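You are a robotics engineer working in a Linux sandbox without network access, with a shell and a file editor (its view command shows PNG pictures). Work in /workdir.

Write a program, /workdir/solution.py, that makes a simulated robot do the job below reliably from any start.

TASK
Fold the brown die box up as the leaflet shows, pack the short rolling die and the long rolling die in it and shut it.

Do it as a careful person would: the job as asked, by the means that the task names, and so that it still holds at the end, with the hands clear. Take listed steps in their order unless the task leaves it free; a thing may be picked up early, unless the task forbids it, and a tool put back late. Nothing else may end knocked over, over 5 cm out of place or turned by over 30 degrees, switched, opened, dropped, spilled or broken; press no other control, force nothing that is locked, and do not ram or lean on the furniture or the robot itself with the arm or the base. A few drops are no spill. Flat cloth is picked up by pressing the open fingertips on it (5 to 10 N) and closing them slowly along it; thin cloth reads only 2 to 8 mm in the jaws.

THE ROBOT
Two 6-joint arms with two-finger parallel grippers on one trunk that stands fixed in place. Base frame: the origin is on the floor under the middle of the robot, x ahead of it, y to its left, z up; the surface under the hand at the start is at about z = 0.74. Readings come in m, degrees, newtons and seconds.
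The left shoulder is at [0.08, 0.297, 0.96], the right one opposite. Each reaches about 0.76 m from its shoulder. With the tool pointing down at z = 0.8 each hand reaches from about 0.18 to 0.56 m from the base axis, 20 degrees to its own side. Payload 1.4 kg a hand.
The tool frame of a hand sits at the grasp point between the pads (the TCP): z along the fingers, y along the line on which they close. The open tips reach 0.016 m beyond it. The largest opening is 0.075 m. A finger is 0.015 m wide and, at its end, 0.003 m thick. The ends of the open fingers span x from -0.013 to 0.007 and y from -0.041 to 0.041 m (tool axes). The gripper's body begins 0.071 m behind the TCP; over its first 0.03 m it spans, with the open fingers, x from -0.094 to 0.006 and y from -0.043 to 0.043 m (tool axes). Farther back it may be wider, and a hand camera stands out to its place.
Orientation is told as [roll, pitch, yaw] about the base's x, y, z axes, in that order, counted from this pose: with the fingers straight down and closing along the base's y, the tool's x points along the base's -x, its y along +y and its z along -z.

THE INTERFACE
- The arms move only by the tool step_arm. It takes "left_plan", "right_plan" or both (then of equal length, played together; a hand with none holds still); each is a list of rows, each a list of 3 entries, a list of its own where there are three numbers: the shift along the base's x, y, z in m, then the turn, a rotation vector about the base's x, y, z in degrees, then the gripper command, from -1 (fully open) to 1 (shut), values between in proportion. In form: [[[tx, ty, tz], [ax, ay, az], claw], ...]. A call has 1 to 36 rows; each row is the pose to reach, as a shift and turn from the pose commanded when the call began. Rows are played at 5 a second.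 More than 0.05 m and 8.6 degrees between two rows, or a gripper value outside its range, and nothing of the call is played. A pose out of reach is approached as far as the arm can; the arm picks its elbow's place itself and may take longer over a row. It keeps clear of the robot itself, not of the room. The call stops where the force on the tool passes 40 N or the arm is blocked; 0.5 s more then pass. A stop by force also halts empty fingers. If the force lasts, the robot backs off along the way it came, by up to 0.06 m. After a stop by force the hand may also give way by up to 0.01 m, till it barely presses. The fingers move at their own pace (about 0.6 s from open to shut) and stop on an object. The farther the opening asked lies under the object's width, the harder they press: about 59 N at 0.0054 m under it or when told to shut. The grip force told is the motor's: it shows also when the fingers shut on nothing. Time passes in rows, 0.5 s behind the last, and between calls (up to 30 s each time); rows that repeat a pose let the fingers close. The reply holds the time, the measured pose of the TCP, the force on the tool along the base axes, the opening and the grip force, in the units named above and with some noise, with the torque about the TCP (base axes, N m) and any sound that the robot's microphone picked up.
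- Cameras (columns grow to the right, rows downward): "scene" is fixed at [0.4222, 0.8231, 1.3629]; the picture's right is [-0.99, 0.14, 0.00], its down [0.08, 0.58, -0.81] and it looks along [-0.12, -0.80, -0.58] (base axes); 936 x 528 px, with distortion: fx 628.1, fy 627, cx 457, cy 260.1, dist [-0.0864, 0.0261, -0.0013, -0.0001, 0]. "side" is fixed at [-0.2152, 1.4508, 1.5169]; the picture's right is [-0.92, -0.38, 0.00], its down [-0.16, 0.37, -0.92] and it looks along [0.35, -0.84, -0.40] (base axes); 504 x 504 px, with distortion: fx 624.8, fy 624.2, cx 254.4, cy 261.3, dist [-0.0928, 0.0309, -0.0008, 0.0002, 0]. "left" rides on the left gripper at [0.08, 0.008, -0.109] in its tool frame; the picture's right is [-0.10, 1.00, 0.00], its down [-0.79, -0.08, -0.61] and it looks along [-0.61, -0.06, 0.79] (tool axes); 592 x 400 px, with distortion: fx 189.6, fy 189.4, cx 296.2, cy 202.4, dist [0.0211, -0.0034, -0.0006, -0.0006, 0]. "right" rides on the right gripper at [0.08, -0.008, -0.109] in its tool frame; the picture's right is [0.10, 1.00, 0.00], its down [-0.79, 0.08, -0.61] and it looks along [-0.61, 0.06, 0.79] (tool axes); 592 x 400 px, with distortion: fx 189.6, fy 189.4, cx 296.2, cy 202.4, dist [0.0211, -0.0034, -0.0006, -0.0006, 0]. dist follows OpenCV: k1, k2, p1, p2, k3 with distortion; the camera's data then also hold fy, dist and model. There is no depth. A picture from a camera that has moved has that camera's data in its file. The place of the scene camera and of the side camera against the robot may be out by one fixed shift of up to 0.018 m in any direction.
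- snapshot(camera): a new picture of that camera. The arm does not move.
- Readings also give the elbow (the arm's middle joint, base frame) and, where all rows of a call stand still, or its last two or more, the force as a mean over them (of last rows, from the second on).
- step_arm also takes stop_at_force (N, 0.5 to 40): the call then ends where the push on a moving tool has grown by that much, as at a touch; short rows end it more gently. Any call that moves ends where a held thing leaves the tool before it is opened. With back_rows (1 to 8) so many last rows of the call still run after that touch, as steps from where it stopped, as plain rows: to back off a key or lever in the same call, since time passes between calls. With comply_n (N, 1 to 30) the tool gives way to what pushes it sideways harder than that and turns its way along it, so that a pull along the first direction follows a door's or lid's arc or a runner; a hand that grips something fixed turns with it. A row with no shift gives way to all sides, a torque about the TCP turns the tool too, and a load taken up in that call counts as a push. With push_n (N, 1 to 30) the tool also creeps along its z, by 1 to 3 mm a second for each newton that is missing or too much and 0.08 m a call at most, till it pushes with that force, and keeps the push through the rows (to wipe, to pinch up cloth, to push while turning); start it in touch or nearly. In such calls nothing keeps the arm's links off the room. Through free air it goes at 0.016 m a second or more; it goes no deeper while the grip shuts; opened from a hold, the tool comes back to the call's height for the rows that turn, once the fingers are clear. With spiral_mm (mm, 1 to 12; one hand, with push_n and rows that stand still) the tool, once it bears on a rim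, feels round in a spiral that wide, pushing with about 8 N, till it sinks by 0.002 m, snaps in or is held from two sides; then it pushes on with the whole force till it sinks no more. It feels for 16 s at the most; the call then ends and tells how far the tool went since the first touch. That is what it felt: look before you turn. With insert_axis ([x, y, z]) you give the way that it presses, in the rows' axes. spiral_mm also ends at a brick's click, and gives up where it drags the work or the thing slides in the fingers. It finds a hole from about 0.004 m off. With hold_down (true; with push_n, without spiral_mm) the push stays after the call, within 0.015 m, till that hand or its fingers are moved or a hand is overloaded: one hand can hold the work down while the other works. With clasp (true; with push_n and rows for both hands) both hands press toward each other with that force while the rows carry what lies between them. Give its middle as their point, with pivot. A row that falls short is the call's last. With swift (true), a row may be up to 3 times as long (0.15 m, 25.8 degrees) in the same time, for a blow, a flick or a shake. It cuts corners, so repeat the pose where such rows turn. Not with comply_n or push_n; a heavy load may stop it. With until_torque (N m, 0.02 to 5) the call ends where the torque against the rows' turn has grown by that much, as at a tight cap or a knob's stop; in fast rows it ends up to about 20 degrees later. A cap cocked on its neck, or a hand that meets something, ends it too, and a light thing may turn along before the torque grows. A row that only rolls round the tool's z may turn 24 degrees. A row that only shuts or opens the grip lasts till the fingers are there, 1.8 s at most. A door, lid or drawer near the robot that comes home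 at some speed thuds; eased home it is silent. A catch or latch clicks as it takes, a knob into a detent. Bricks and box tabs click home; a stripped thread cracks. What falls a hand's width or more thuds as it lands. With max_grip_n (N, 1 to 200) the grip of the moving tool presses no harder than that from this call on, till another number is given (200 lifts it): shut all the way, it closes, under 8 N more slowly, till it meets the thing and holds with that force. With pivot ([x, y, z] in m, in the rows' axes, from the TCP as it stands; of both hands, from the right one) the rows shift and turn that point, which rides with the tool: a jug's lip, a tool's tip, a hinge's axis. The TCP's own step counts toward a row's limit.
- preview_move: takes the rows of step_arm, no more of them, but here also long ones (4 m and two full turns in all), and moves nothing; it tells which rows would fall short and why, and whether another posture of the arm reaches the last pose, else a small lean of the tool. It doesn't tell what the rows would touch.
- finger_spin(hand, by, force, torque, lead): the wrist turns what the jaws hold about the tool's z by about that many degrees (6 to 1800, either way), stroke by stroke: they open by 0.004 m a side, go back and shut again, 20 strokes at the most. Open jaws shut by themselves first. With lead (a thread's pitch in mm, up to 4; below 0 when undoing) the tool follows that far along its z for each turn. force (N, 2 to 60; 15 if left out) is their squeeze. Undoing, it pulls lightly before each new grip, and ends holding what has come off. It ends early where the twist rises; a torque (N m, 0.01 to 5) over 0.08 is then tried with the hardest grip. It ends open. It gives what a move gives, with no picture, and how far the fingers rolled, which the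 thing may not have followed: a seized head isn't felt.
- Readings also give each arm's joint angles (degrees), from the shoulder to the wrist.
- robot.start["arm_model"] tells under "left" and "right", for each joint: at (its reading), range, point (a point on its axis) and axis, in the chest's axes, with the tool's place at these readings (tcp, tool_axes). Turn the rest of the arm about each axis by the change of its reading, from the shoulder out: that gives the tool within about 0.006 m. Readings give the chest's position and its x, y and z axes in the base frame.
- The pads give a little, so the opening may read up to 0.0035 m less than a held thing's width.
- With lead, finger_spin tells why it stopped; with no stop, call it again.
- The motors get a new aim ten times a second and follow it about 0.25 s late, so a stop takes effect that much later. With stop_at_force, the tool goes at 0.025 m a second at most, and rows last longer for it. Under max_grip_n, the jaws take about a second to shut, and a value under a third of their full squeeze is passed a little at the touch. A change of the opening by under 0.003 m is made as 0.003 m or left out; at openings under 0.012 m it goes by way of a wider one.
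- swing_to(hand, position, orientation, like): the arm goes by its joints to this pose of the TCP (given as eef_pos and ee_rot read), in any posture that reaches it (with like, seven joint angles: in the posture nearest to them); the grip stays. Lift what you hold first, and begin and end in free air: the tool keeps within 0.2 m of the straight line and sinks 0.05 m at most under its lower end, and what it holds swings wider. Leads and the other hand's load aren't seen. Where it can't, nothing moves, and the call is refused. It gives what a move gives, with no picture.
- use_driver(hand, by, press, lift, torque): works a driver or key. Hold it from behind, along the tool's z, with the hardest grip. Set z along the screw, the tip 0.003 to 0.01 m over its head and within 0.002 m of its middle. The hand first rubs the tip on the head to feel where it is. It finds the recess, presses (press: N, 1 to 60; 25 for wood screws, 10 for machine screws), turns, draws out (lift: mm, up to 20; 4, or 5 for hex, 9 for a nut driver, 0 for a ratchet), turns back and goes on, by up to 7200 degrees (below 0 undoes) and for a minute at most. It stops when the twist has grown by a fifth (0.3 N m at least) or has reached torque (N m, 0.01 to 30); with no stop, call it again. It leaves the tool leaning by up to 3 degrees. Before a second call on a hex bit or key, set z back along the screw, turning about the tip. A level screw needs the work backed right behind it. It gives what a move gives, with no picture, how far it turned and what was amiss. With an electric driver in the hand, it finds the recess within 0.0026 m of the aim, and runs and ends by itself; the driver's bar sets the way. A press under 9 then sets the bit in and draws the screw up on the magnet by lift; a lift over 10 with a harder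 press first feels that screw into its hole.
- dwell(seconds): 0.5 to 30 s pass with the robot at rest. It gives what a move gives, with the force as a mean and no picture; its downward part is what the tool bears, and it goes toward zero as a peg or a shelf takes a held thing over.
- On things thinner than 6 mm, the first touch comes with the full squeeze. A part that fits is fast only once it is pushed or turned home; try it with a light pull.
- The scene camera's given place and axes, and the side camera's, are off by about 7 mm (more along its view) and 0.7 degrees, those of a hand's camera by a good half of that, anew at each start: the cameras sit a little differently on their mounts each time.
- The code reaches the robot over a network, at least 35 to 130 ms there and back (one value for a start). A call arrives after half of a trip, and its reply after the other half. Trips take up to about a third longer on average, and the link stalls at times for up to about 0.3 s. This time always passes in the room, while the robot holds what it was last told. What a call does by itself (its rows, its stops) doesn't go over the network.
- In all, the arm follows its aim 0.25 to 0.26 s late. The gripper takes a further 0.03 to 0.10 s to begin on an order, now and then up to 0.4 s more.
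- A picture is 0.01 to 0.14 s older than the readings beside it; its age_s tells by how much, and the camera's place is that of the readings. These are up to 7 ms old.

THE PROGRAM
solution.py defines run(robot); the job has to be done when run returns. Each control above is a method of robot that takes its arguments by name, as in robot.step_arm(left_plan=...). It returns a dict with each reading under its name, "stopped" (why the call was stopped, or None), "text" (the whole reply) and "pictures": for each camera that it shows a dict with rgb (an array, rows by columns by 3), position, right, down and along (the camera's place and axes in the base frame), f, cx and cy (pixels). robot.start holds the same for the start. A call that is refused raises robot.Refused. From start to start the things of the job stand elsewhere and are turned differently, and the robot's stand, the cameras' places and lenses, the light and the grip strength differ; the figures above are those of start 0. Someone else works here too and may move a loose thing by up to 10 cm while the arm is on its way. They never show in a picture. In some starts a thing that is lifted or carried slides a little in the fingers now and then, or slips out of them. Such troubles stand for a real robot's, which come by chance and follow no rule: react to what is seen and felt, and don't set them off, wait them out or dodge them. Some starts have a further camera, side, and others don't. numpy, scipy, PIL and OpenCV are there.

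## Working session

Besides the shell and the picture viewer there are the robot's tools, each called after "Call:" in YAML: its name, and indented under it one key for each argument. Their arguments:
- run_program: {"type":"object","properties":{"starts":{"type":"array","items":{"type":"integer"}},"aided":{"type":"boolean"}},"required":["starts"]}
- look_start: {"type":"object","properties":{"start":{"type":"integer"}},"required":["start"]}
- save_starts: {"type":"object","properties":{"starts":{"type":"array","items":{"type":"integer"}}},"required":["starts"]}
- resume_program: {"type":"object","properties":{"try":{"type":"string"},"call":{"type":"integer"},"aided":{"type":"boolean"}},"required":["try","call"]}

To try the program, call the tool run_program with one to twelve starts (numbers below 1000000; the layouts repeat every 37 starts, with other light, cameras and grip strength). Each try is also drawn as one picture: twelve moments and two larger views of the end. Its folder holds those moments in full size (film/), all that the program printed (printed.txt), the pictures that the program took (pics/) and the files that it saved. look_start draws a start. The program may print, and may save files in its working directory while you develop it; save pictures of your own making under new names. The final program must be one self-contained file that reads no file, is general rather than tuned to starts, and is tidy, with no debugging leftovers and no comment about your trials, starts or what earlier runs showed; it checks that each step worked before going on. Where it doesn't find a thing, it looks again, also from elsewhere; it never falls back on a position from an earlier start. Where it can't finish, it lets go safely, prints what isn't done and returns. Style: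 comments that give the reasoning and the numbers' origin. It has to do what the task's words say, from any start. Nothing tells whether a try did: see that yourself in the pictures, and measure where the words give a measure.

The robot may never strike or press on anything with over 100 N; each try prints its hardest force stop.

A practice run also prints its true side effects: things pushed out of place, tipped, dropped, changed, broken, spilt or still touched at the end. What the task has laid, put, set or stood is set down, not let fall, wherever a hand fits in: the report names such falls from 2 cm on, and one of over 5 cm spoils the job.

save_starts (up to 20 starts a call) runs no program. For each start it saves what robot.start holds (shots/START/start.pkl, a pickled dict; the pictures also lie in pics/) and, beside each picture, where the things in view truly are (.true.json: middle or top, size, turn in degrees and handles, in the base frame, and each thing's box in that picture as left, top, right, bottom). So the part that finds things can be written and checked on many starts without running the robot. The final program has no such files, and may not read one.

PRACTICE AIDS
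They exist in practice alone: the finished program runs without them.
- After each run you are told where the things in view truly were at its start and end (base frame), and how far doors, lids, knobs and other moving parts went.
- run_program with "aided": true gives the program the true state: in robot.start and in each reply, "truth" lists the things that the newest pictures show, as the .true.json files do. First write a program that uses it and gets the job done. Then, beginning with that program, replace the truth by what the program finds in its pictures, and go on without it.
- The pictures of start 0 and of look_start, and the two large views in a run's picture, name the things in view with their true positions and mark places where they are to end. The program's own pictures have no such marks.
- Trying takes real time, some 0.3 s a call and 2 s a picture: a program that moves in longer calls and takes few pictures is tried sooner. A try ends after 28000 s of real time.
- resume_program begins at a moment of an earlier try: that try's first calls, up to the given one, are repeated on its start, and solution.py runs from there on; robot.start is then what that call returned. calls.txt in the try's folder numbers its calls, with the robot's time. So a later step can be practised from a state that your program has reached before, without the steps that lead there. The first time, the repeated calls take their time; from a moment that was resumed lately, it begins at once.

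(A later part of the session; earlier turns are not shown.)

```bash
cd /workdir && cat src/10_base.py && cat e5.py && cat mk.py
```

```text
# ------------------------------------------------------------------ geometry

def sin(a):
    return np.sin(np.radians(a))


def cos(a):
    return np.cos(np.radians(a))


def heading(v):
    return np.degrees(np.arctan2(v[1], v[0]))


def wrap(a):
    return (a + 180) % 360 - 180


def vec(*a):
    return np.array(a, float)


def apart(a, b):
    return np.linalg.norm(a.p - b.p)


def angle_between(a, b):
    return np.linalg.norm(rotvec(b.R @ a.R.T))


def turn(rotvec):
    return Rotation.from_rotvec(rotvec, degrees=True).as_matrix()


def rot(axis, a):
    c, s = cos(a), sin(a)
    return np.array({"x": [[1, 0, 0], [0, c, -s], [0, s, c]],
                     "y": [[c, 0, s], [0, 1, 0], [-s, 0, c]],
                     "z": [[c, -s, 0], [s, c, 0], [0, 0, 1]]}[axis])


def rotvec(R):
    return Rotation.from_matrix(R).as_rotvec(degrees=True)


def rpy(roll=0, pitch=0, yaw=0):
    """Tool axes for the robot's roll, pitch and yaw (all zero: fingers down)."""
    return rot("z", yaw) @ rot("y", pitch) @ rot("x", roll) @ np.diag([-1.0, 1, -1])


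# An aim for one hand: the point midway between the fingertips, the tool axes,
# the opening, and the force that the fingers are to exert there.
Aim = namedtuple("Aim", "p R gap force")
TIP = vec(-3, 0, 16)    # that point in the tool frame
OPEN = 75.0


class Pose:
    """An origin and axes in the room."""

    def __init__(self, p, R):
        self.p, self.R = p, R

    def world(self, local):
        return self.p + np.asarray(local, float) @ self.R.T

    def local(self, world):
        return (world - self.p) @ self.R

    def at(self, point, R=np.eye(3)):
        return Pose(self.world(point), self.R @ R)

    def aim(self, point, R, gap=0.0, finger=0, force=(0, 0, 0)):
        """Put the middle (finger 0) or the pad's end of one finger (+1, -1) at a local point."""
        R = self.R @ R
        return Aim(self.world(point) - R[:, 1] * finger * gap / 2, R, gap, self.R @ force)

    def ride(self, aim, other):
        """Where the aim gets to if it is fixed to this pose and the pose moves to the other."""
        return aim._replace(p=other.world(self.local(aim.p)), R=other.R @ self.R.T @ aim.R)


class Frame(Pose):
    """A place and heading on the table; z counts from the table top."""

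    def __init__(self, x, y, yaw):
        super().__init__(vec(x, y, TABLE), rot("z", yaw))
        self.yaw = yaw

    def sub(self, u, v, yaw):
        return Frame(*self.world((u, v, 0))[:2], self.yaw + yaw)

    def toward(self, other, steps):
        return [Frame(*(self.p + t * (other.p - self.p))[:2], self.yaw + t * wrap(other.yaw - self.yaw))
                for t in np.linspace(0, 1, steps)]


ROOM = Frame(0, 0, 0)


def up(aim, height):
    """The aim lifted, and without force."""
    return aim._replace(p=aim.p + vec(0, 0, height), force=np.zeros(3))


def drawn(aim, length):
    """The aim drawn back along the fingers, and without force."""
    return aim._replace(p=aim.p - length * aim.R[:, 2], force=np.zeros(3))


def swung(aim, pivot, rotation):
    R = turn(rotation)
    return aim._replace(p=pivot + R @ (aim.p - pivot), R=R @ aim.R)


def between(a, b, t):
    return Aim(a.p + t * (b.p - a.p), turn(t * rotvec(b.R @ a.R.T)) @ a.R,
               a.gap + t * (b.gap - a.gap), a.force + t * (b.force - a.force))


# ---------------------------------------------------------------------- arms

# Link lengths as robot.start["arm_model"] gives them.
BASE, SHOULDER, UPPER, FORE, WRIST = vec(60, 300, 960), 20, 264, vec(245, 0, 60), 74
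HAND = vec(44, 0, 166.3)    # TCP from the wrist centre, tool axes
TRUNK = vec(160, 855)       # x of its front and z of its top, as the pictures show them
LIMITS = np.array([[-150, -88, 16, -88, -88, -118], [150, 118, 175, 88, 88, 118]], float)
# Joint stiffness (N m / rad) and the lag that friction leaves (degrees), from
# comparing commands with readings.
STIFFNESS = vec(80, 80, 80, 10, 10, 10)
LAG = vec(0.4, 0.95, 0.65, 0.7, 0.6, 0.45)
# What lies behind the motors, from comparing readings with pictures of the blank: play in degrees,
# flex as a share of the motors' own give, and the wrist's sag under the hand's weight.
PLAY, FLEX = 0.09, 0.13


def sag(q):
    return vec(0, 0, 0, 0.75 * sin(q[1] + q[2] + q[3]), 0, 0)


def chain(side, q):
    """Points on the six joint axes, the axes, the TCP and the tool axes."""
    p, A = BASE * [1, side, 1], np.eye(3)
    points, axes = [], []
    links = vec(0, 0, 0), vec(SHOULDER, 0, 0), vec(0, 0, UPPER), FORE, vec(WRIST, 0, 0), vec(0, 0, 0)
    for link, axis, angle in zip(links, "zyyyzx", q - vec(0, 0, 90, 0, 0, 0)):
        p = p + A @ link
        points.append(p)
        axes.append(A[:, "xyz".index(axis)])
        A = A @ rot(axis, angle)
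    R = A @ rot("y", 90)
    return np.array(points), np.array(axes), p + R @ HAND, R


def joints(side, tcp, R):
    """Joint angles for a pose, elbow up; beyond the reach the elbow comes out past its limits."""
    x, z = R[:, 0], R[:, 2]
    w = tcp - R @ HAND - BASE * [1, side, 1]
    q1 = heading(w)
    out, across = rot("z", q1)[:, :2].T
    d = vec(z @ out, z[2])
    q5 = heading((np.hypot(*d), z @ across))
    d /= np.hypot(*d)
    r, h = vec(w @ out - SHOULDER, w[2]) - WRIST * d
    fore = np.linalg.norm(FORE)
    c = np.clip((r * r + h * h - UPPER ** 2 - fore ** 2) / (2 * UPPER * fore), -1, 1)
    bend = np.degrees(np.arccos(c))
    q2 = heading((h, r)) - heading((UPPER + fore * c, fore * sin(bend)))
    q3 = bend + heading(FORE[::2])
    q4 = wrap(90 - heading(d) - q2 - q3)
    x0 = np.cross(across, d[0] * out + vec(0, 0, d[1]))
    return vec(q1, q2, q3, q4, q5, heading((x0 @ x, np.cross(x0, x) @ z)))


class Arm:
    """One arm, with what is known of the gap between its readings and the truth."""

    def __init__(self, name, start):
        self.name, self.side = name, SIDE[name]
        self.zero = np.zeros(6)     # true joint angles less the read ones
        self.shift = np.zeros(3)    # of the whole arm
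        self.nudge = np.zeros(3)    # what the last close look added to that shift
        self.read(start)
        self.stay()
        self.command = self.measured()
        self.lost = False           # whether a stop has left the commanded pose in doubt
        self.base = BASE * [1, self.side, 1]
        self.rest = ROOM.aim((280, 370 * self.side, 200), rpy(0, 0, 20 * self.side), OPEN)
        self.lookout = ROOM.aim((360, 265 * self.side, 240), rpy(-28 * self.side, -5), OPEN)
        # The camera on the hand as it is told, in tool axes; the fingertips' error in its picture; its skew.
        picture = Picture(start["pictures"][name])
        self.mount = (picture.p - self.tcp) @ self.R, self.R.T @ picture.C
        self.tip_errors, self.skew = [], np.zeros(3)

    def measured(self):
        """The pose as it is read; the opening is one that keeps hold of whatever the hand grips."""
        return Aim(self.tcp, self.R, 0 if self.grip > 3 else min(self.gap, OPEN), np.zeros(3))

    def stay(self):
        """Aim at where the hand is, without force."""
        self.drift, self.give = np.zeros(6), np.zeros(6)
        self.q_aim, self.aim = self.q, self.where()._replace(gap=self.measured().gap)

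    def read(self, reading):
        self.tcp = 1000 * np.array(reading[self.name + "_eef_pos"])
        self.R = rpy(*reading[self.name + "_ee_rot"])
        self.gap, self.grip = 1000 * reading[self.name + "_finger_gap"], reading[self.name + "_gripper_force"]
        self.q = joints(self.side, self.tcp, self.R)

    def forward(self, q):
        _, _, p, R = chain(self.side, q + self.zero + sag(q))
        return p + self.shift + self.nudge + R @ TIP, R

    def renew(self):
        """After the calibration has changed, the same joint angles mean another aim."""
        self.aim = Aim(*self.forward(self.q_aim), self.aim.gap, self.aim.force)

    def settled(self, q):
        """Read joint angles, less the play and the flex that the motors do not see."""
        return q - PLAY * self.drift - FLEX * self.give

    def where(self):
        return Aim(*self.forward(self.settled(self.q)), min(self.gap, OPEN), np.zeros(3))

    def camera(self, q):
        p, R = self.forward(q)
        R = R @ turn(self.skew)
        error = np.median(self.tip_errors, axis=0) if self.tip_errors else 0
        return p + R @ (self.mount[0] + error - TIP), R @ self.mount[1]

    def inverse(self, aim, margin=0):
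        q = joints(self.side, aim.p - self.shift - self.nudge - aim.R @ TIP, aim.R)
        q = q - self.zero - sag(q)
        return q if (q > LIMITS[0] + margin).all() and (q < LIMITS[1] - margin).all() else None

    def suits(self, aim, margin=6):
        """Whether the aim is in reach with some degrees to spare, and keeps the camera, the wrist's motor
        and the gripper's body 30 mm off the trunk."""
        q = self.inverse(aim, margin)
        if q is None:
            return False
        points, axes, tcp, R = chain(self.side, q)
        parts = vec(tcp + R @ self.mount[0], points[4] + 68 * axes[4], tcp + R @ vec(-70, 0, -86))
        return (np.linalg.norm(np.maximum(parts[:, ::2] - TRUNK, 0), axis=1) - (22, 32, 45) > 30).all()

    def lead(self, aim):
        """The pose to command: each joint is led by its friction and by the give under the wanted force."""
        q = self.inverse(aim)
        self.drift = np.clip(self.drift + (q - self.q_aim) / 0.12, -1, 1)
        self.q_aim, self.aim = q, aim
        points, axes, _, _ = chain(self.side, q + self.zero)
        self.give = np.degrees(np.cross(axes, aim.p - self.shift - points) @ aim.force / 1000 / STIFFNESS)
        p, R = chain(self.side, q + self.drift * (LAG + PLAY) + (1 + FLEX) * self.give)[2:]
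        return Aim(p, R, aim.gap, aim.force)

    def compliance(self, way):
        """How far the tips give this way, in mm for each newton."""
        points, axes, _, _ = chain(self.side, self.q + self.zero)
        levers = np.cross(axes, self.aim.p - self.shift - points) @ way
        return (1 + FLEX) * (levers ** 2 / STIFFNESS).sum() / 1000

    def path(self, aims, step):
        """Rows along straight lines through the aims, at most `step` mm apart."""
        rows, a = [], self.aim
        for b in aims:
            n = max(apart(a, b) / step, angle_between(a, b) / min(7, step),
                    np.linalg.norm(b.force - a.force) / 2, abs(b.gap - a.gap) / (3 * step), 1)
            n = int(np.ceil(n - 0.01))
            rows += [between(a, b, (i + 1) / n) for i in range(n)]
            a = b
        return rows

    def raised(self, aim, height):
        """The aim lifted to at least this height; where the arm cannot stand so, the tool tips outward or inward."""
        p = vec(*aim.p[:2], max(aim.p[2], TABLE + height))
        across = rot("z", heading(p - self.base))[:, 1]
        for tip in sorted(range(-40, 60, 4), key=abs):
            high = Aim(p, turn(-tip * across) @ aim.R, aim.gap, np.zeros(3))
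            if self.suits(high, 4):
                return high
        raise Trouble("the %s hand does not reach %s" % (self.name, p.round()))

    def route(self, goal, height):
        """Rows to the goal: straight up to `height`, across joint by joint, so always in reach, and straight down.
        The arm draws in early and stretches late, lest it sweep what stands on the table out there."""
        rise, fall = ([self.raised(a, h) for h in np.linspace(a.p[2] - TABLE, height, 5)] for a in (self.aim, goal))
        q0, q1 = self.inverse(rise[-1]), self.inverse(fall[-1])
        n = int(max(apart(rise[-1], fall[-1]) / 35, np.linalg.norm(q1 - q0) / 7)) + 1
        r0, r1 = (np.linalg.norm((aims[-1].p - self.base)[:2]) for aims in (rise, fall))
        early = np.clip((r0 - r1) / 200, -1, 1) * vec(-1, 1, 1, 1, 0, 0)
        across = [self.raised(Aim(*self.forward(q0 + (t + early * t * (1 - t)) * (q1 - q0)), goal.gap, None), height)
                  for t in np.arange(1, n + 1) / n]
        ends = [aims[1:] if aims[0].p[2] < TABLE + height else [] for aims in (rise, fall)]
        return self.path(ends[0] + across + ends[1][-2::-1] + [goal], 40)


class Robot:
    """The two arms behind the robot's calls."""

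    def __init__(self, link):
        self.link = link
        self.left, self.right = Arm("left", link.start), Arm("right", link.start)
        self.arms = self.left, self.right
        self.reply, self.heard = link.start, ""

    def other(self, arm):
        return self.left if arm is self.right else self.right

    def call(self, control, **arguments):
        try:
            self.reply = getattr(self.link, control)(**arguments)
        except self.link.Refused as refusal:
            raise Trouble(refusal) from refusal
        for arm in self.arms:
            arm.read(self.reply)
        self.heard += str(self.reply.get("heard") or "")

    def play(self, rows, **options):
        """Play the rows of one arm or of both; the shorter list rests on its last row."""
        for arm, aims in rows.items():
            for aim in aims:
                expect(arm.inverse(aim) is not None, "the %s hand does not reach %s" % (arm.name, aim.p.round()))
        todo = [[arm.lead(rows[arm][min(i, len(rows[arm]) - 1)]) if arm in rows else arm.command for arm in self.arms]
                for i in range(max(map(len, rows.values())))]
        try:
            while todo:
                # A row may be 50 mm and 8.6 degrees long, and a call 36 rows.
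                steps = [[arm.command for arm in self.arms]]
                for row in todo:
                    pairs = list(zip(steps[-1], row))
                    n = 1 + int(max(max(apart(a, b) / 49, angle_between(a, b) / 8.5) for a, b in pairs))
                    steps += [[between(a, b, k / n) for a, b in pairs] for k in range(1, n)] + [row]
                plans = {arm: poses for arm, poses in zip(self.arms, zip(*steps[1:37]))
                         if arm in rows or apart(poses[-1], arm.command) > 0.01}
                todo = steps[1 + self.send(plans, options):]
        except Trouble:
            for arm in self.arms:
                if arm in rows or arm.lost:
                    arm.stay()
            raise

    def send(self, plans, options):
        """Gives the number of rows that are done."""
        before = [arm.measured() for arm in self.arms]
        self.call("step_arm", **options, **{
            arm.name + "_plan": [[((p - arm.command.p) / 1000).tolist(), rotvec(R @ arm.command.R.T).tolist(),
                                  float(np.clip(1 - 2 * gap / OPEN, -1, 1))] for p, R, gap, _ in poses]
            for arm, poses in plans.items()})
        stop = self.reply["stopped"] or next((key for key in self.reply if "out of reach" in key), None)
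        if not stop:
            for arm, poses in plans.items():
                arm.command = poses[-1]
            return len(poses)
        # A stop sets each hand's commanded pose to where the hand was then, which is known only for one at rest.
        for arm, pose in zip(self.arms, before):
            arm.command, arm.lost = arm.measured() if arm in plans else pose, True
        # Springy card passes for a thing that is held and lost. Where a grip matters, it is checked afterward.
        row = re.search(r"row (\d+).*left the tool", stop)
        expect(row, stop)
        return max(int(row.group(1)) - 1, 1)

    def move(self, *moves, step=25, **options):
        """moves: (arm, aim, aim, ...) for one arm or for both."""
        self.play({arm: arm.path(aims, step) for arm, *aims in moves}, **options)

    def travel(self, *moves, height=90):
        """moves: (arm, goal) for one arm or for both."""
        self.play({arm: arm.route(goal, height) for arm, goal in moves})
        for arm, _ in moves:
            # A quick move may overshoot; the next one is led from where the joints have stuck.
            arm.q_aim = arm.settled(arm.q)

    def regain(self, arm):
        """Rows count from the commanded pose, which a stop leaves unknown; a swing sets it anew."""
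        position, orientation = vec(300, 370 * arm.side, TABLE + 220), [0, 0, 20 * arm.side]
        self.call("swing_to", hand=arm.name, position=(position / 1000).tolist(), orientation=orientation,
                  like=list(self.link.start[arm.name + "_joint angles"]))
        arm.stay()
        arm.command, arm.lost = arm.measured()._replace(p=position, R=rpy(*orientation)), False

    def strive(self, *moves, tries=3):
        """moves: (arm, aim, way, least, most). The arms are soft, so each one's push along its way is raised or
        eased, between least and most newtons, until its tips are at the aim. Gives how far each falls short."""
        pushes = [(arm.aim.force - aim.force) @ way for arm, aim, way, _, _ in moves]
        for _ in range(tries):
            pushes = [np.clip(push, *move[3:]) for push, move in zip(pushes, moves)]
            self.move(*[(arm, aim._replace(force=aim.force + push * way))
                        for push, (arm, aim, way, _, _) in zip(pushes, moves)], step=6)
            short = [(aim.p - arm.where().p) @ way for arm, aim, way, _, _ in moves]
            if max(map(abs, short)) < 1.5:
                break
            pushes = [push + miss / arm.compliance(way) for push, miss, (arm, _, way, _, _) in zip(pushes, short, moves)]
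        return short

    def wait(self, seconds):
        self.call("dwell", seconds=seconds)
_send0=Robot.send
def raise_front(self):
    arm, foot, outer_pad = self.right, self.on_front(0, 0, -WALL), self.outer_pad
    def on_inner(curl, r):
        return self.on_front(89, min(0.85 * curl, 90), 6.8) + r * spoke(-1, 89 + curl) + CARD / 2 * spoke(-1, curl)
    self.swivel(BENCH)
    self.approach(lambda: [(arm, outer_pad(foot + vec(0, -110, 110), 20, OPEN))], height=110, bent=[("front", "top")])
    self.hold_tray()
    self.curl_front()
    self.move((arm, outer_pad(foot + 75 * spoke(-1, 38), 20, 50), outer_pad(foot + 75 * spoke(-1, 14), 40, 45),
               *[outer_pad(foot + 44 * spoke(-1, a) + 2 * spoke(-1, a - 90), np.interp(a, [60, 87], [40, 56]),
                           np.interp(a, [20, 50], [40, 73]), np.interp(a, [20, 45], [0, 4]) * spoke(-1, a + 90))
                 for a in np.linspace(16, 87, 12)]), step=6)
    def roll(curl):
        point = on_inner(curl, np.interp(curl, [45, 100], [32, 39]))
        width = point[1] + HALF_U + 2
        tilt = max(0, heading((width, point[2] - 38)))
        force = 0, np.interp(curl, [60, 100], [2.5, 1.5]), -np.interp(curl, [55, 70, 90, 120, 140], [0, 5, 8, 8, 5])
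        return self.bench.aim(point, rpy(tilt), width / cos(tilt), 1, force)
    def pinch(height, gap, lift=0.0, push=0.0):
        return outer_pad(foot + vec(0, -2, height), 0, gap, (0, push, lift))
    def tips():
        w=arm.where(); B=self.link.box().frame.sub(0,0,-90)
        log('      tips',*[B.local(w.p+w.R[:,1]*f*w.gap/2)[1:].round().astype(int).tolist() for f in(-1,1)],'g%.1f %.0fN'%(arm.gap,arm.grip),np.round(self.reply['right_wrist_force']).astype(int).tolist())
    C=np.linspace(42, 140, 18)
    for k in range(0,18,2):
        self.move((arm, *[roll(curl) for curl in C[k:k+2]]), step=5); log('      curl',C[k+1]); tips()
    if (arm.where().p-arm.aim.p)[2]>15: raise Stop()
    self.move((arm, pinch(14.5, 34, -4, 1.5), pinch(8.5, 24, -6), pinch(3.5, 22, -9), pinch(5.5, 22),
               pinch(6.5, 14, 1), pinch(6.5, 0, 1), pinch(6.5, 0, 1)), step=4); tips()
    self.wait(1)
    self.move((arm, pinch(6.5, 15), pinch(6.5, 15)), max_grip_n=8)
    self.move((arm, pinch(30, 16)), step=6)
    def test(name,*moves):
        for gap,n,g in moves:
            self.move((arm,*[pinch(30,gap)]*n),max_grip_n=g); log('   TEST',name,gap,n,g,'-> g%.1f %.0fN'%(arm.gap,arm.grip))
        self.move((arm, pinch(30, 16), pinch(30, 16)), max_grip_n=8)
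    test('a',(0,4,14),(0,4,14))
    test('b',(0,4,7),(0,4,7),(0,4,14),(0,4,20))
    test('c',(9,4,200),(9,4,200))
    test('d',(8,4,200),(8,4,200))
    test('e',(7,4,200))
    test('f',(0,4,10))
    test('g',(0,6,7.9),(0,4,16))
    test('h',(8,4,200))
    raise Stop()
Folding.raise_front=raise_front
"""python3 mk.py [last=N] [fails=N] [RUN_startN STEP] [extra.py] | final"""
import sys,pickle,glob,re,os
def recs(r):
    d=sorted(glob.glob('/workdir/runs/%s*'%(r if '_' in r else '%03d_'%int(r))))[0]; f=open(d+'/rec.pkl','rb'); o=[]
    try:
        while 1: o.append(pickle.load(f))
    except EOFError: return d,o
if __name__=='__main__':
    opt=dict(last=99,fails=2); opt.update({a.split('=')[0]:int(a.split('=')[1]) for a in sys.argv[1:] if '=' in a})
    extra=[a for a in sys.argv[1:] if a.endswith('.py')]; pos=[a for a in sys.argv[1:] if '=' not in a and not a.endswith('.py')]
    core='\n\n'.join(open(f).read() for f in sorted(glob.glob('src/[0-9]*.py'))); st=None
    if pos==['final']: open('solution.py','w').write(core); sys.exit()
    for run,step in zip(pos[::2],pos[1::2]):
        step,_,new=step.partition(':'); step,_,k=step.partition('.'); d,rec=recs(run); r=[r for r in rec if r['step']==int(step)][int(k or 0)]; q=[x['r'] for x in rec if x['n']<=r['n'] and 'left_eef_pos' in x['r']][-1]
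        cams=pickle.load(open(sorted(glob.glob('runs/*_start'+d.split('start')[1]+'/cams.pkl'))[-1],'rb'))
        st=(st or [])+[([q['t']/1000,*q['left_eef_pos'],*q['right_eef_pos']],pickle.dumps((r['n'],r['th'],r['job'],cams,int(new or step))))]; print(d,'call',r['n'],r['tag'],r['name'])
    open('solution.py','w').write('STATE=%r; LAST=%d; FAILS=%d\n'%(st,opt['last'],opt['fails'])+core+''.join('\n\n'+open(f).read() for f in ['src/dev.py']+extra))
```

```bash
cd /workdir && cat src/00_head.py src/20_shapes.py src/40_eyes.py src/50_bench.py
```

```text
"""Folds the die box from its flat blank, packs both rolling dies and shuts the lid.

Lengths are in mm, angles in degrees, forces in N. The arms are soft and their readings are off, so the flat
blank first serves as a target to calibrate them. From then on each move is an aim for the fingertips together
with the force that they are to exert. A model of the box is laid on new pictures before and after each fold;
a step that has not worked is tried again from what is then seen.
"""
import copy
import itertools
import re
from collections import namedtuple
from functools import partial

import cv2
import numpy as np
from scipy.ndimage import map_coordinates
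from scipy.optimize import least_squares
from scipy.spatial.transform import Rotation

TABLE = 740.0
SIDE = {"left": 1, "right": -1}


class Trouble(Exception):
    """A step did not work."""


def expect(condition, otherwise):
    if not condition:
        raise Trouble(otherwise)
# -------------------------------------------------------------------- shapes

# The blank, measured flat: u runs from the middle of the base toward the lid,
# v to the left of that. The card is 3 mm thick and folds about its mid-plane.
CARD = 3.0
HALF_U, HALF_V = 56.5, 76.5     # the base, from its middle to its creases
WALL = 53.2                     # height of the walls, and half the length of a side
Panel = namedtuple("Panel", "parent crease way outlines")


def both_halves(*points):
    return list(points) + [(u, -v) for u, v in points]


def panels():
    """Each panel: what it hangs on, a point of its crease, the way it points when flat, convex outlines."""
    tabs = [[(u, s * v) for u in (-160, -168.5) for v in (26.5, 57.5)] for s in (1, -1)]
    wing = (114.5, 72), (118.6, 86.8), (130, 98.3), (145, 108.7), (163, 117.8), (186, 117.8), (204, 72)
    ear = (53.2, 79.5), (111.7, 79.5), (111.7, 118.4), (92, 127.7), (53.2, 127.8)
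    table = {
        "base": Panel(None, None, None, [both_halves((-HALF_U, HALF_V), (HALF_U, HALF_V))]),
        "front": Panel("base", (-HALF_U, 0), (-1, 0), [both_halves((-HALF_U, 78), (-109.7, 78))]),
        "top": Panel("front", (-109.7, 0), (-1, 0), [both_halves((-109.7, 74.5), (-116.5, 74.5))]),
        "inner": Panel("top", (-116.5, 0), (-1, 0), [both_halves((-116.5, 74.5), (-165.6, 70.8))] + tabs),
        "back": Panel("base", (HALF_U, 0), (1, 0), [both_halves((HALF_U, 76), (109.7, 76))]),
        "lid": Panel("back", (109.7, 0), (1, 0), [both_halves((109.7, 72), (212.5, 72))]),
        "flap": Panel("lid", (212.5, 0), (1, 0), [both_halves((212.5, 68.5), (256, 56.8))])}
    for name, s in SIDE.items():
        table[name + " side"] = Panel("base", (0, s * HALF_V), (0, s),
                                      [[(u, s * v) for u in (-WALL, WALL) for v in (HALF_V, HALF_V + WALL)]])
        table[name + " wing"] = Panel("lid", (0, s * 72), (0, s), [[(u, s * v) for u, v in wing]])
        for end, e in ("front", -1), ("back", 1):
            table["%s %s ear" % (name, end)] = Panel(name + " side", (e * WALL, 0), (e, 0),
                                                     [[(e * u, s * v) for u, v in ear]])
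    return table


PANELS = panels()
SIDES = "left side", "right side"


class Thing:
    """Something that stands on the table; `state` holds x, y, yaw and whatever else shapes it."""

    def __init__(self, **state):
        self.state = state

    @property
    def frame(self):
        return Frame(self.state["x"], self.state["y"], self.state["yaw"])

    def but(self, changes):
        other = copy.copy(self)
        other.state = {**self.state, **changes}
        return other

    def at(self, frame):
        return self.but({"x": frame.p[0], "y": frame.p[1], "yaw": frame.yaw})


class Box(Thing):
    """The blank in any state of folding: its state also holds each crease's angle (0: flat)."""

    def __init__(self, x, y, yaw):
        super().__init__(x=x, y=y, yaw=yaw, **{name: 0.0 for name in PANELS if name != "base"})

    def poses(self):
        """For each panel the turn and shift that take its flat (u, v, 0) into the room."""
        frame = self.frame
        poses = {"base": (frame.R, frame.world((0, 0, CARD / 2)))}
        for name, panel in list(PANELS.items())[1:]:
            R, t = poses[panel.parent]
            du, dv = panel.way
            folded = R @ (rot("x", dv * self.state[name]) if dv else rot("y", -du * self.state[name]))
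            poses[name] = folded, t + (R - folded) @ vec(*panel.crease, 0)
        return poses

    SLABS = [(name, np.array([(u, v, w) for u, v in outline for w in (-CARD / 2, CARD / 2)]))
             for name, panel in PANELS.items() for outline in panel.outlines]

    def solids(self):
        poses = self.poses()
        return [corners @ poses[name][0].T + poses[name][1] for name, corners in self.SLABS]

    def grip(self, name, point, way, camera, gap=0.0):
        """An aim with a finger on either face of a panel. The point (u, v, w) and the way that the fingers point
        are those of the flat blank; `camera` is 1 for the hand's camera to the left of that way, else -1."""
        R, t = self.poses()[name]
        z, x = rot("z", way)[:, 0], camera * rot("z", way)[:, 1]
        return Pose(t, R).aim(point, np.array([x, np.cross(z, x), z]).T, gap)


class Die(Thing):
    WIDTH, HEIGHT = 28.0, 16.0

    def __init__(self, x, y, yaw, length):
        super().__init__(x=x, y=y, yaw=yaw, length=length)

    def solids(self):
        return [self.frame.world([(u * self.state["length"] / 2, v * self.WIDTH / 2, w)
                                  for u in (-1, 1) for v in (-1, 1) for w in (0, self.HEIGHT)])]
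# ---------------------------------------------------------------------- eyes

Sighting = namedtuple("Sighting", "arm q pose weight place")


class Eyes:
    """Takes pictures, and uses the flat blank as a target to learn how the arms and cameras truly sit."""

    def __init__(self, robot):
        self.robot = robot
        self.scene = np.zeros(6)    # the scene camera's error
        self.told = Picture(robot.link.start["pictures"]["scene"])
        self.told = self.told.p, self.told.C
        self.sightings = []         # camera poses in the blank's frame
        self.places = []            # where the blank lay for them: x, y, yaw

    def take(self, arm=None):
        """A picture from this arm's camera, else from the scene camera."""
        name = arm.name if arm else "scene"
        picture = Picture(self.robot.link.snapshot(camera=name)["pictures"][name])
        if arm:
            R = picture.C @ arm.mount[1].T
            picture.arm, picture.q = arm, arm.settled(joints(arm.side, picture.p - R @ arm.mount[0], R))
            arm.nudge = np.zeros(3)
            arm.renew()
        picture.place(self.pose(arm, picture.q))
        return picture

    def pose(self, arm, q):
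        return arm.camera(q) if arm else displaced(self.told, self.scene)

    def sight(self, picture, blank):
        """Note the camera's pose against the flat blank; False if the blank is not clearly seen."""
        arm = picture.arm
        error = picture.tip_error() if arm and arm.gap > OPEN - 1 else None
        if error is not None:
            arm.tip_errors.append(error)
        seen = search([picture], blank, blank.state["yaw"] + np.arange(-8, 9, 4), 70)
        result = fit([picture], seen, {}, (15, 4), (16, 10, 6, 4, 3, 2, 2))
        if result.points < 90 or result.strays > 0.18 * result.points:
            return False
        frame = seen.frame
        back = np.kron(np.eye(2), frame.R)
        self.sightings.append(Sighting(arm, picture.q, (frame.local(picture.p), frame.R.T @ picture.C),
                                       back.T @ result.weight @ back, len(self.places) - 1))
        return True

    def calibrate(self):
        """Find the joint zeros, shifts and skews that explain all sightings; gives the blank's last place."""
        arms = self.robot.arms
        whiten = []
        for s in self.sightings:
            # Besides the picture's own doubt, a hand is about 1.2 mm and 0.2 degrees off from pose to pose.
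            scatter = np.repeat((1.2, 0.2) if s.arm else (0.2, 0.02), 3)
            whiten.append(np.linalg.inv(np.linalg.cholesky(np.linalg.inv(s.weight) + np.diag(scatter ** 2))))

        def misses(x):
            self.scene, self.places = x[24:30], list(x[30:].reshape(-1, 3))
            out = [self.scene / np.repeat((12, 0.7), 3)]
            for arm, e in zip(arms, x[:24].reshape(2, 12)):
                arm.zero, arm.shift, arm.skew, arm.nudge = e[:6], e[6:9], e[9:], np.zeros(3)
                # The errors in the sizes that the robot's description gives: degrees in the wrist, yet only
                # some millimetres at the hand.
                home = joints(arm.side, vec(350, 250 * arm.side, 900), rpy())
                out += [arm.zero / vec(1, 1, 1, 2.5, 2.5, 2.5), arm.skew / 0.4,
                        (chain(arm.side, home + arm.zero)[2] + arm.shift - chain(arm.side, home)[2]) / 5]
            for s, W in zip(self.sightings, whiten):
                frame, (p, C) = Frame(*self.places[s.place]), self.pose(s.arm, s.q)
                out.append(W @ displacement(s.pose, (frame.local(p), frame.R.T @ C)))
            return np.concatenate(out)

        x = np.concatenate([np.r_[arm.zero, arm.shift, arm.skew] for arm in arms] + [self.scene] + self.places)
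        best = least_squares(misses, x + 1e-3, loss="soft_l1", f_scale=2, x_scale="jac", ftol=1e-4)
        misses(best.x)
        for arm in arms:
            arm.renew()
        return Box(*self.places[-1])
# ------------------------------------------------------- looking and holding

# Where both hands reach all round the box: its lid points to the left, its front wall to the right hand.
BENCH = Frame(390, 0, 90)
ASTRAY = 25     # so far the box may be from where it was thought to be without a new approach


def spoke(side, angle):
    """The way that a panel points if it lay flat toward this side and is raised by the angle."""
    return vec(0, side * cos(angle), sin(angle))


class Handling(Robot):
    """Keeps track of the box, and holds and carries it."""

    def __init__(self, link):
        super().__init__(link)
        self.box = None
        self.holder = None      # the arm that keeps the box in place
        self.load = None        # the arm that carries a die, and the aim at which it took it

    @property
    def bench(self):
        """The box's frame, turned by quarter turns so that x points ahead and y to the left."""
        frame = self.box.frame
        return frame.sub(0, 0, -90 * round(frame.yaw / 90))

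    def angle(self, crease):
        return self.box.state[crease]

    def note(self, changes):
        self.box = self.box.but(changes)

    def look(self, *arms, bent=()):
        """Bring the box's place and the creases in `bent` up to date; gives how far the place was off.
        If it is not clear from where the hands are, the free ones go where they see all of it."""
        off = self.locate(arms, bent, loose=self.holder is None)
        if off is None:
            places = [(arm, arm.aim) for arm in self.arms if arm is not self.holder]
            self.travel(*[(arm, arm.lookout._replace(gap=aim.gap)) for arm, aim in places], height=self.overhead())
            off = self.locate([arm for arm, _ in places], bent, loose=True)
            expect(off is not None, "the box is not seen clearly")
            if off < ASTRAY:
                self.travel(*places, height=self.overhead())
        return off

    def locate(self, arms, bent, loose):
        """One look; gives None if it is unclear. Creases that hang on each other are given together, as a tuple."""
        pictures = [self.eyes.take(arm) for arm in (*arms, None)]
        groups, before = [(group,) if isinstance(group, str) else group for group in bent], self.box.frame
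        free = {"x": 6, "y": 6, "yaw": 2, **{name: 10 for group in groups for name in group}}

        def score(box):
            return sum(picture.score(box) for picture in pictures)

        def refine(box, reaches=(12, 8, 5, 3, 2, 2)):
            own = [copy.copy(picture) for picture in pictures]
            return fit(own, box, {**{name: 1.5 for name in box.state}, **free}, (1.5, 0.25), reaches), own

        # Fitting edges only finds what is within some 10 mm. Anything further off has to show in the areas,
        # by more cells than blur and shade account for. The guess that then explains the most edges wins.
        guesses = [self.box]
        for reach, turns in [(130, np.arange(-45, 46, 5)), (25, np.arange(-4, 5, 2))] * loose:
            trial = search(pictures, guesses[-1], guesses[-1].state["yaw"] + turns, reach)
            guesses += [trial] * (score(trial) > 1.06 * score(guesses[-1]))
        for group in groups:
            trial = max((guesses[-1].but(dict(zip(group, angles)))
                         for angles in itertools.product(range(0, 111, 10), repeat=len(group))), key=score)
            guesses += [trial] * (score(trial) > score(guesses[-1]) + 60)
        fits = [refine(self.box, (5, 3, 2, 2)), *map(refine, guesses)]
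        result, corrected = max((pair for pair in fits if pair[0].points >= fits[0][0].points),
                                key=lambda pair: pair[0].points - 2 * pair[0].strays)
        if result.points < 80 or result.strays > 0.4 * result.points:
            return None
        self.note({name: result.thing.state[name] for name in free})
        for picture, true in zip(pictures[:-1], corrected):
            picture.arm.nudge = displacement((picture.p, picture.C), (true.p, true.C))[:3]
            picture.arm.renew()
        return apart(self.box.frame, before) + 2 * abs(wrap(self.box.state["yaw"] - before.yaw))

    def approach(self, goals, height=90, bent=()):
        """Bring hands near the box and look; if it is no longer where it was, follow it.
        goals: a function that gives (arm, aim) pairs for the box as it then stands."""
        for _ in range(3):
            moves = goals()
            self.travel(*moves, height=height)
            if self.look(*[arm for arm, _ in moves], bent=bent) < ASTRAY:
                return
        raise Trouble("the box does not stay in its place")

    def overhead(self):
        """A height at which the fingertips pass over the box, or over the dies if it is flat."""
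        return max(90, np.vstack(self.box.solids())[:, 2].max() - TABLE + 40) if self.box else 200

    def withdraw(self, *arms):
        away = [(arm, arm.rest) for arm in arms if apart(arm.aim, arm.rest) > 20]
        if away:
            self.travel(*away, height=self.overhead())

    def pressing(self, x, y, R, force=20):
        """Shut fingertips on the card. 20 N give it 7 N of friction on the table; much more would bend a leaning
        wrist so far that the robot takes the arm for blocked."""
        return self.bench.aim((x, y, CARD), R, force=(0, 0, -force))

    def press(self, arm, aim):
        self.move((arm, up(aim, max(10, arm.aim.p[2] - aim.p[2])), up(aim, 10), up(aim, 0), aim), step=12)
        self.holder = arm

    def release(self):
        """The hand that holds the box lets go and rises clear of the walls."""
        arm, self.holder = self.holder, None
        if arm is not None and arm.gap < 1:
            self.move((arm, up(arm.aim, 0), up(arm.aim, 8), drawn(arm.aim, 100)), step=15)
        elif arm is not None:
            loose = up(arm.aim, 0)._replace(gap=30)
            self.move((arm, up(arm.aim, 0), loose, loose, up(drawn(loose, 50), 10)), step=10)

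    def clamp(self, arm, *aims, thick=CARD, step=12):
        """Go through the aims and shut the fingers on card at the last. The pads give about 1 mm."""
        shut = aims[-1]._replace(gap=0)
        self.move((arm, *aims, shut, shut), step=step)
        self.check_grip(arm, thick)

    @staticmethod
    def check_grip(arm, thick=CARD):
        expect(thick - 2.2 < arm.gap < thick + 2, "the %s hand holds %.1f mm, not %.0f" % (arm.name, arm.gap, thick))

    def clamp_side(self, arm):
        """Take the side that ends up far from the robot, leaning the tool the way that the arm reaches."""
        def at(depth):
            return self.box.grip("right side", (10 * arm.side, -HALF_V - WALL + depth, 0),
                                 90 + 25 * arm.side, -arm.side, 40)

        self.approach(lambda: [(arm, arm.raised(up(at(26), 72), 0))])
        self.clamp(arm, up(at(26), 45), at(26))
        self.holder = arm

    def clamp_front(self):
        """The right hand takes the locked front wall, which is stiff enough to steer the whole box by."""
        def at(depth):
            return self.box.grip("front", (-HALF_U - WALL + depth, 5, 3.4), -18, 1, 35)

        if self.holder is not self.right:
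            self.approach(lambda: [(self.right, at(-35))], height=self.overhead())
            self.clamp(self.right, at(-20), at(32), thick=9.8, step=10)
            self.move((self.right, self.right.aim._replace(force=vec(0, 0, -6))))
            self.release()
            self.holder = self.right
            self.withdraw(self.left)

    def carry(self, goal):
        """The hand that has the box clamped takes it there, just off the table."""
        arm, start, gap = self.holder, self.box.frame, self.holder.gap
        if apart(start, goal) < 8 and abs(wrap(goal.yaw - start.yaw)) < 3:
            return
        self.move((arm, *[up(start.ride(arm.aim, frame), 2) for frame in start.toward(goal, 12)],
                   start.ride(arm.aim, goal)), step=12)
        self.box = self.box.at(goal)
        expect(abs(arm.gap - gap) < 1.2, "the box has slipped from the fingers")

    def lay(self, arm, aim):
        """Set down the die in this hand. A hard grip springs wide open, so it is eased first."""
        loose = aim._replace(gap=Die.WIDTH + 5)
        self.move((arm, up(aim, 6), aim), step=8)
        self.move((arm, aim), max_grip_n=6)
        self.move((arm, loose, loose, up(loose, 20), up(loose, 70)), step=8)
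        self.move((arm, arm.aim), max_grip_n=200)
        self.load = None

    def back_off(self):
        """Let go of everything and bring the hands to rest, from wherever a failed step has left them."""
        def free(arm):
            if self.load and self.load[0] is arm and abs(arm.gap - Die.WIDTH) < 5:
                self.travel((arm, up(self.load[1], 30)), height=self.overhead())
                self.lay(*self.load)
            elif arm is self.holder:
                self.release()
            else:
                loose = up(arm.aim, 0)._replace(gap=min(arm.gap + 20, OPEN) if arm.gap > 1 else 0)
                self.move((arm, loose, loose), step=12)
                if arm.inverse(drawn(loose, 50)) is not None:
                    self.move((arm, drawn(loose, 50)), step=12)

        def rise(arm):
            self.travel((arm, arm.raised(arm.aim, self.overhead())), height=self.overhead())

        def rest(arm):
            if arm.lost:
                self.regain(arm)
            self.withdraw(arm)
            self.move((arm, arm.aim), max_grip_n=200)

        for arm in sorted(self.arms, key=lambda arm: arm is self.holder):
            for part in free, rise, rest:
                try:
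                    part(arm)
                except Trouble as trouble:
                    print("While backing off:", trouble)
        self.holder = self.load = None
```

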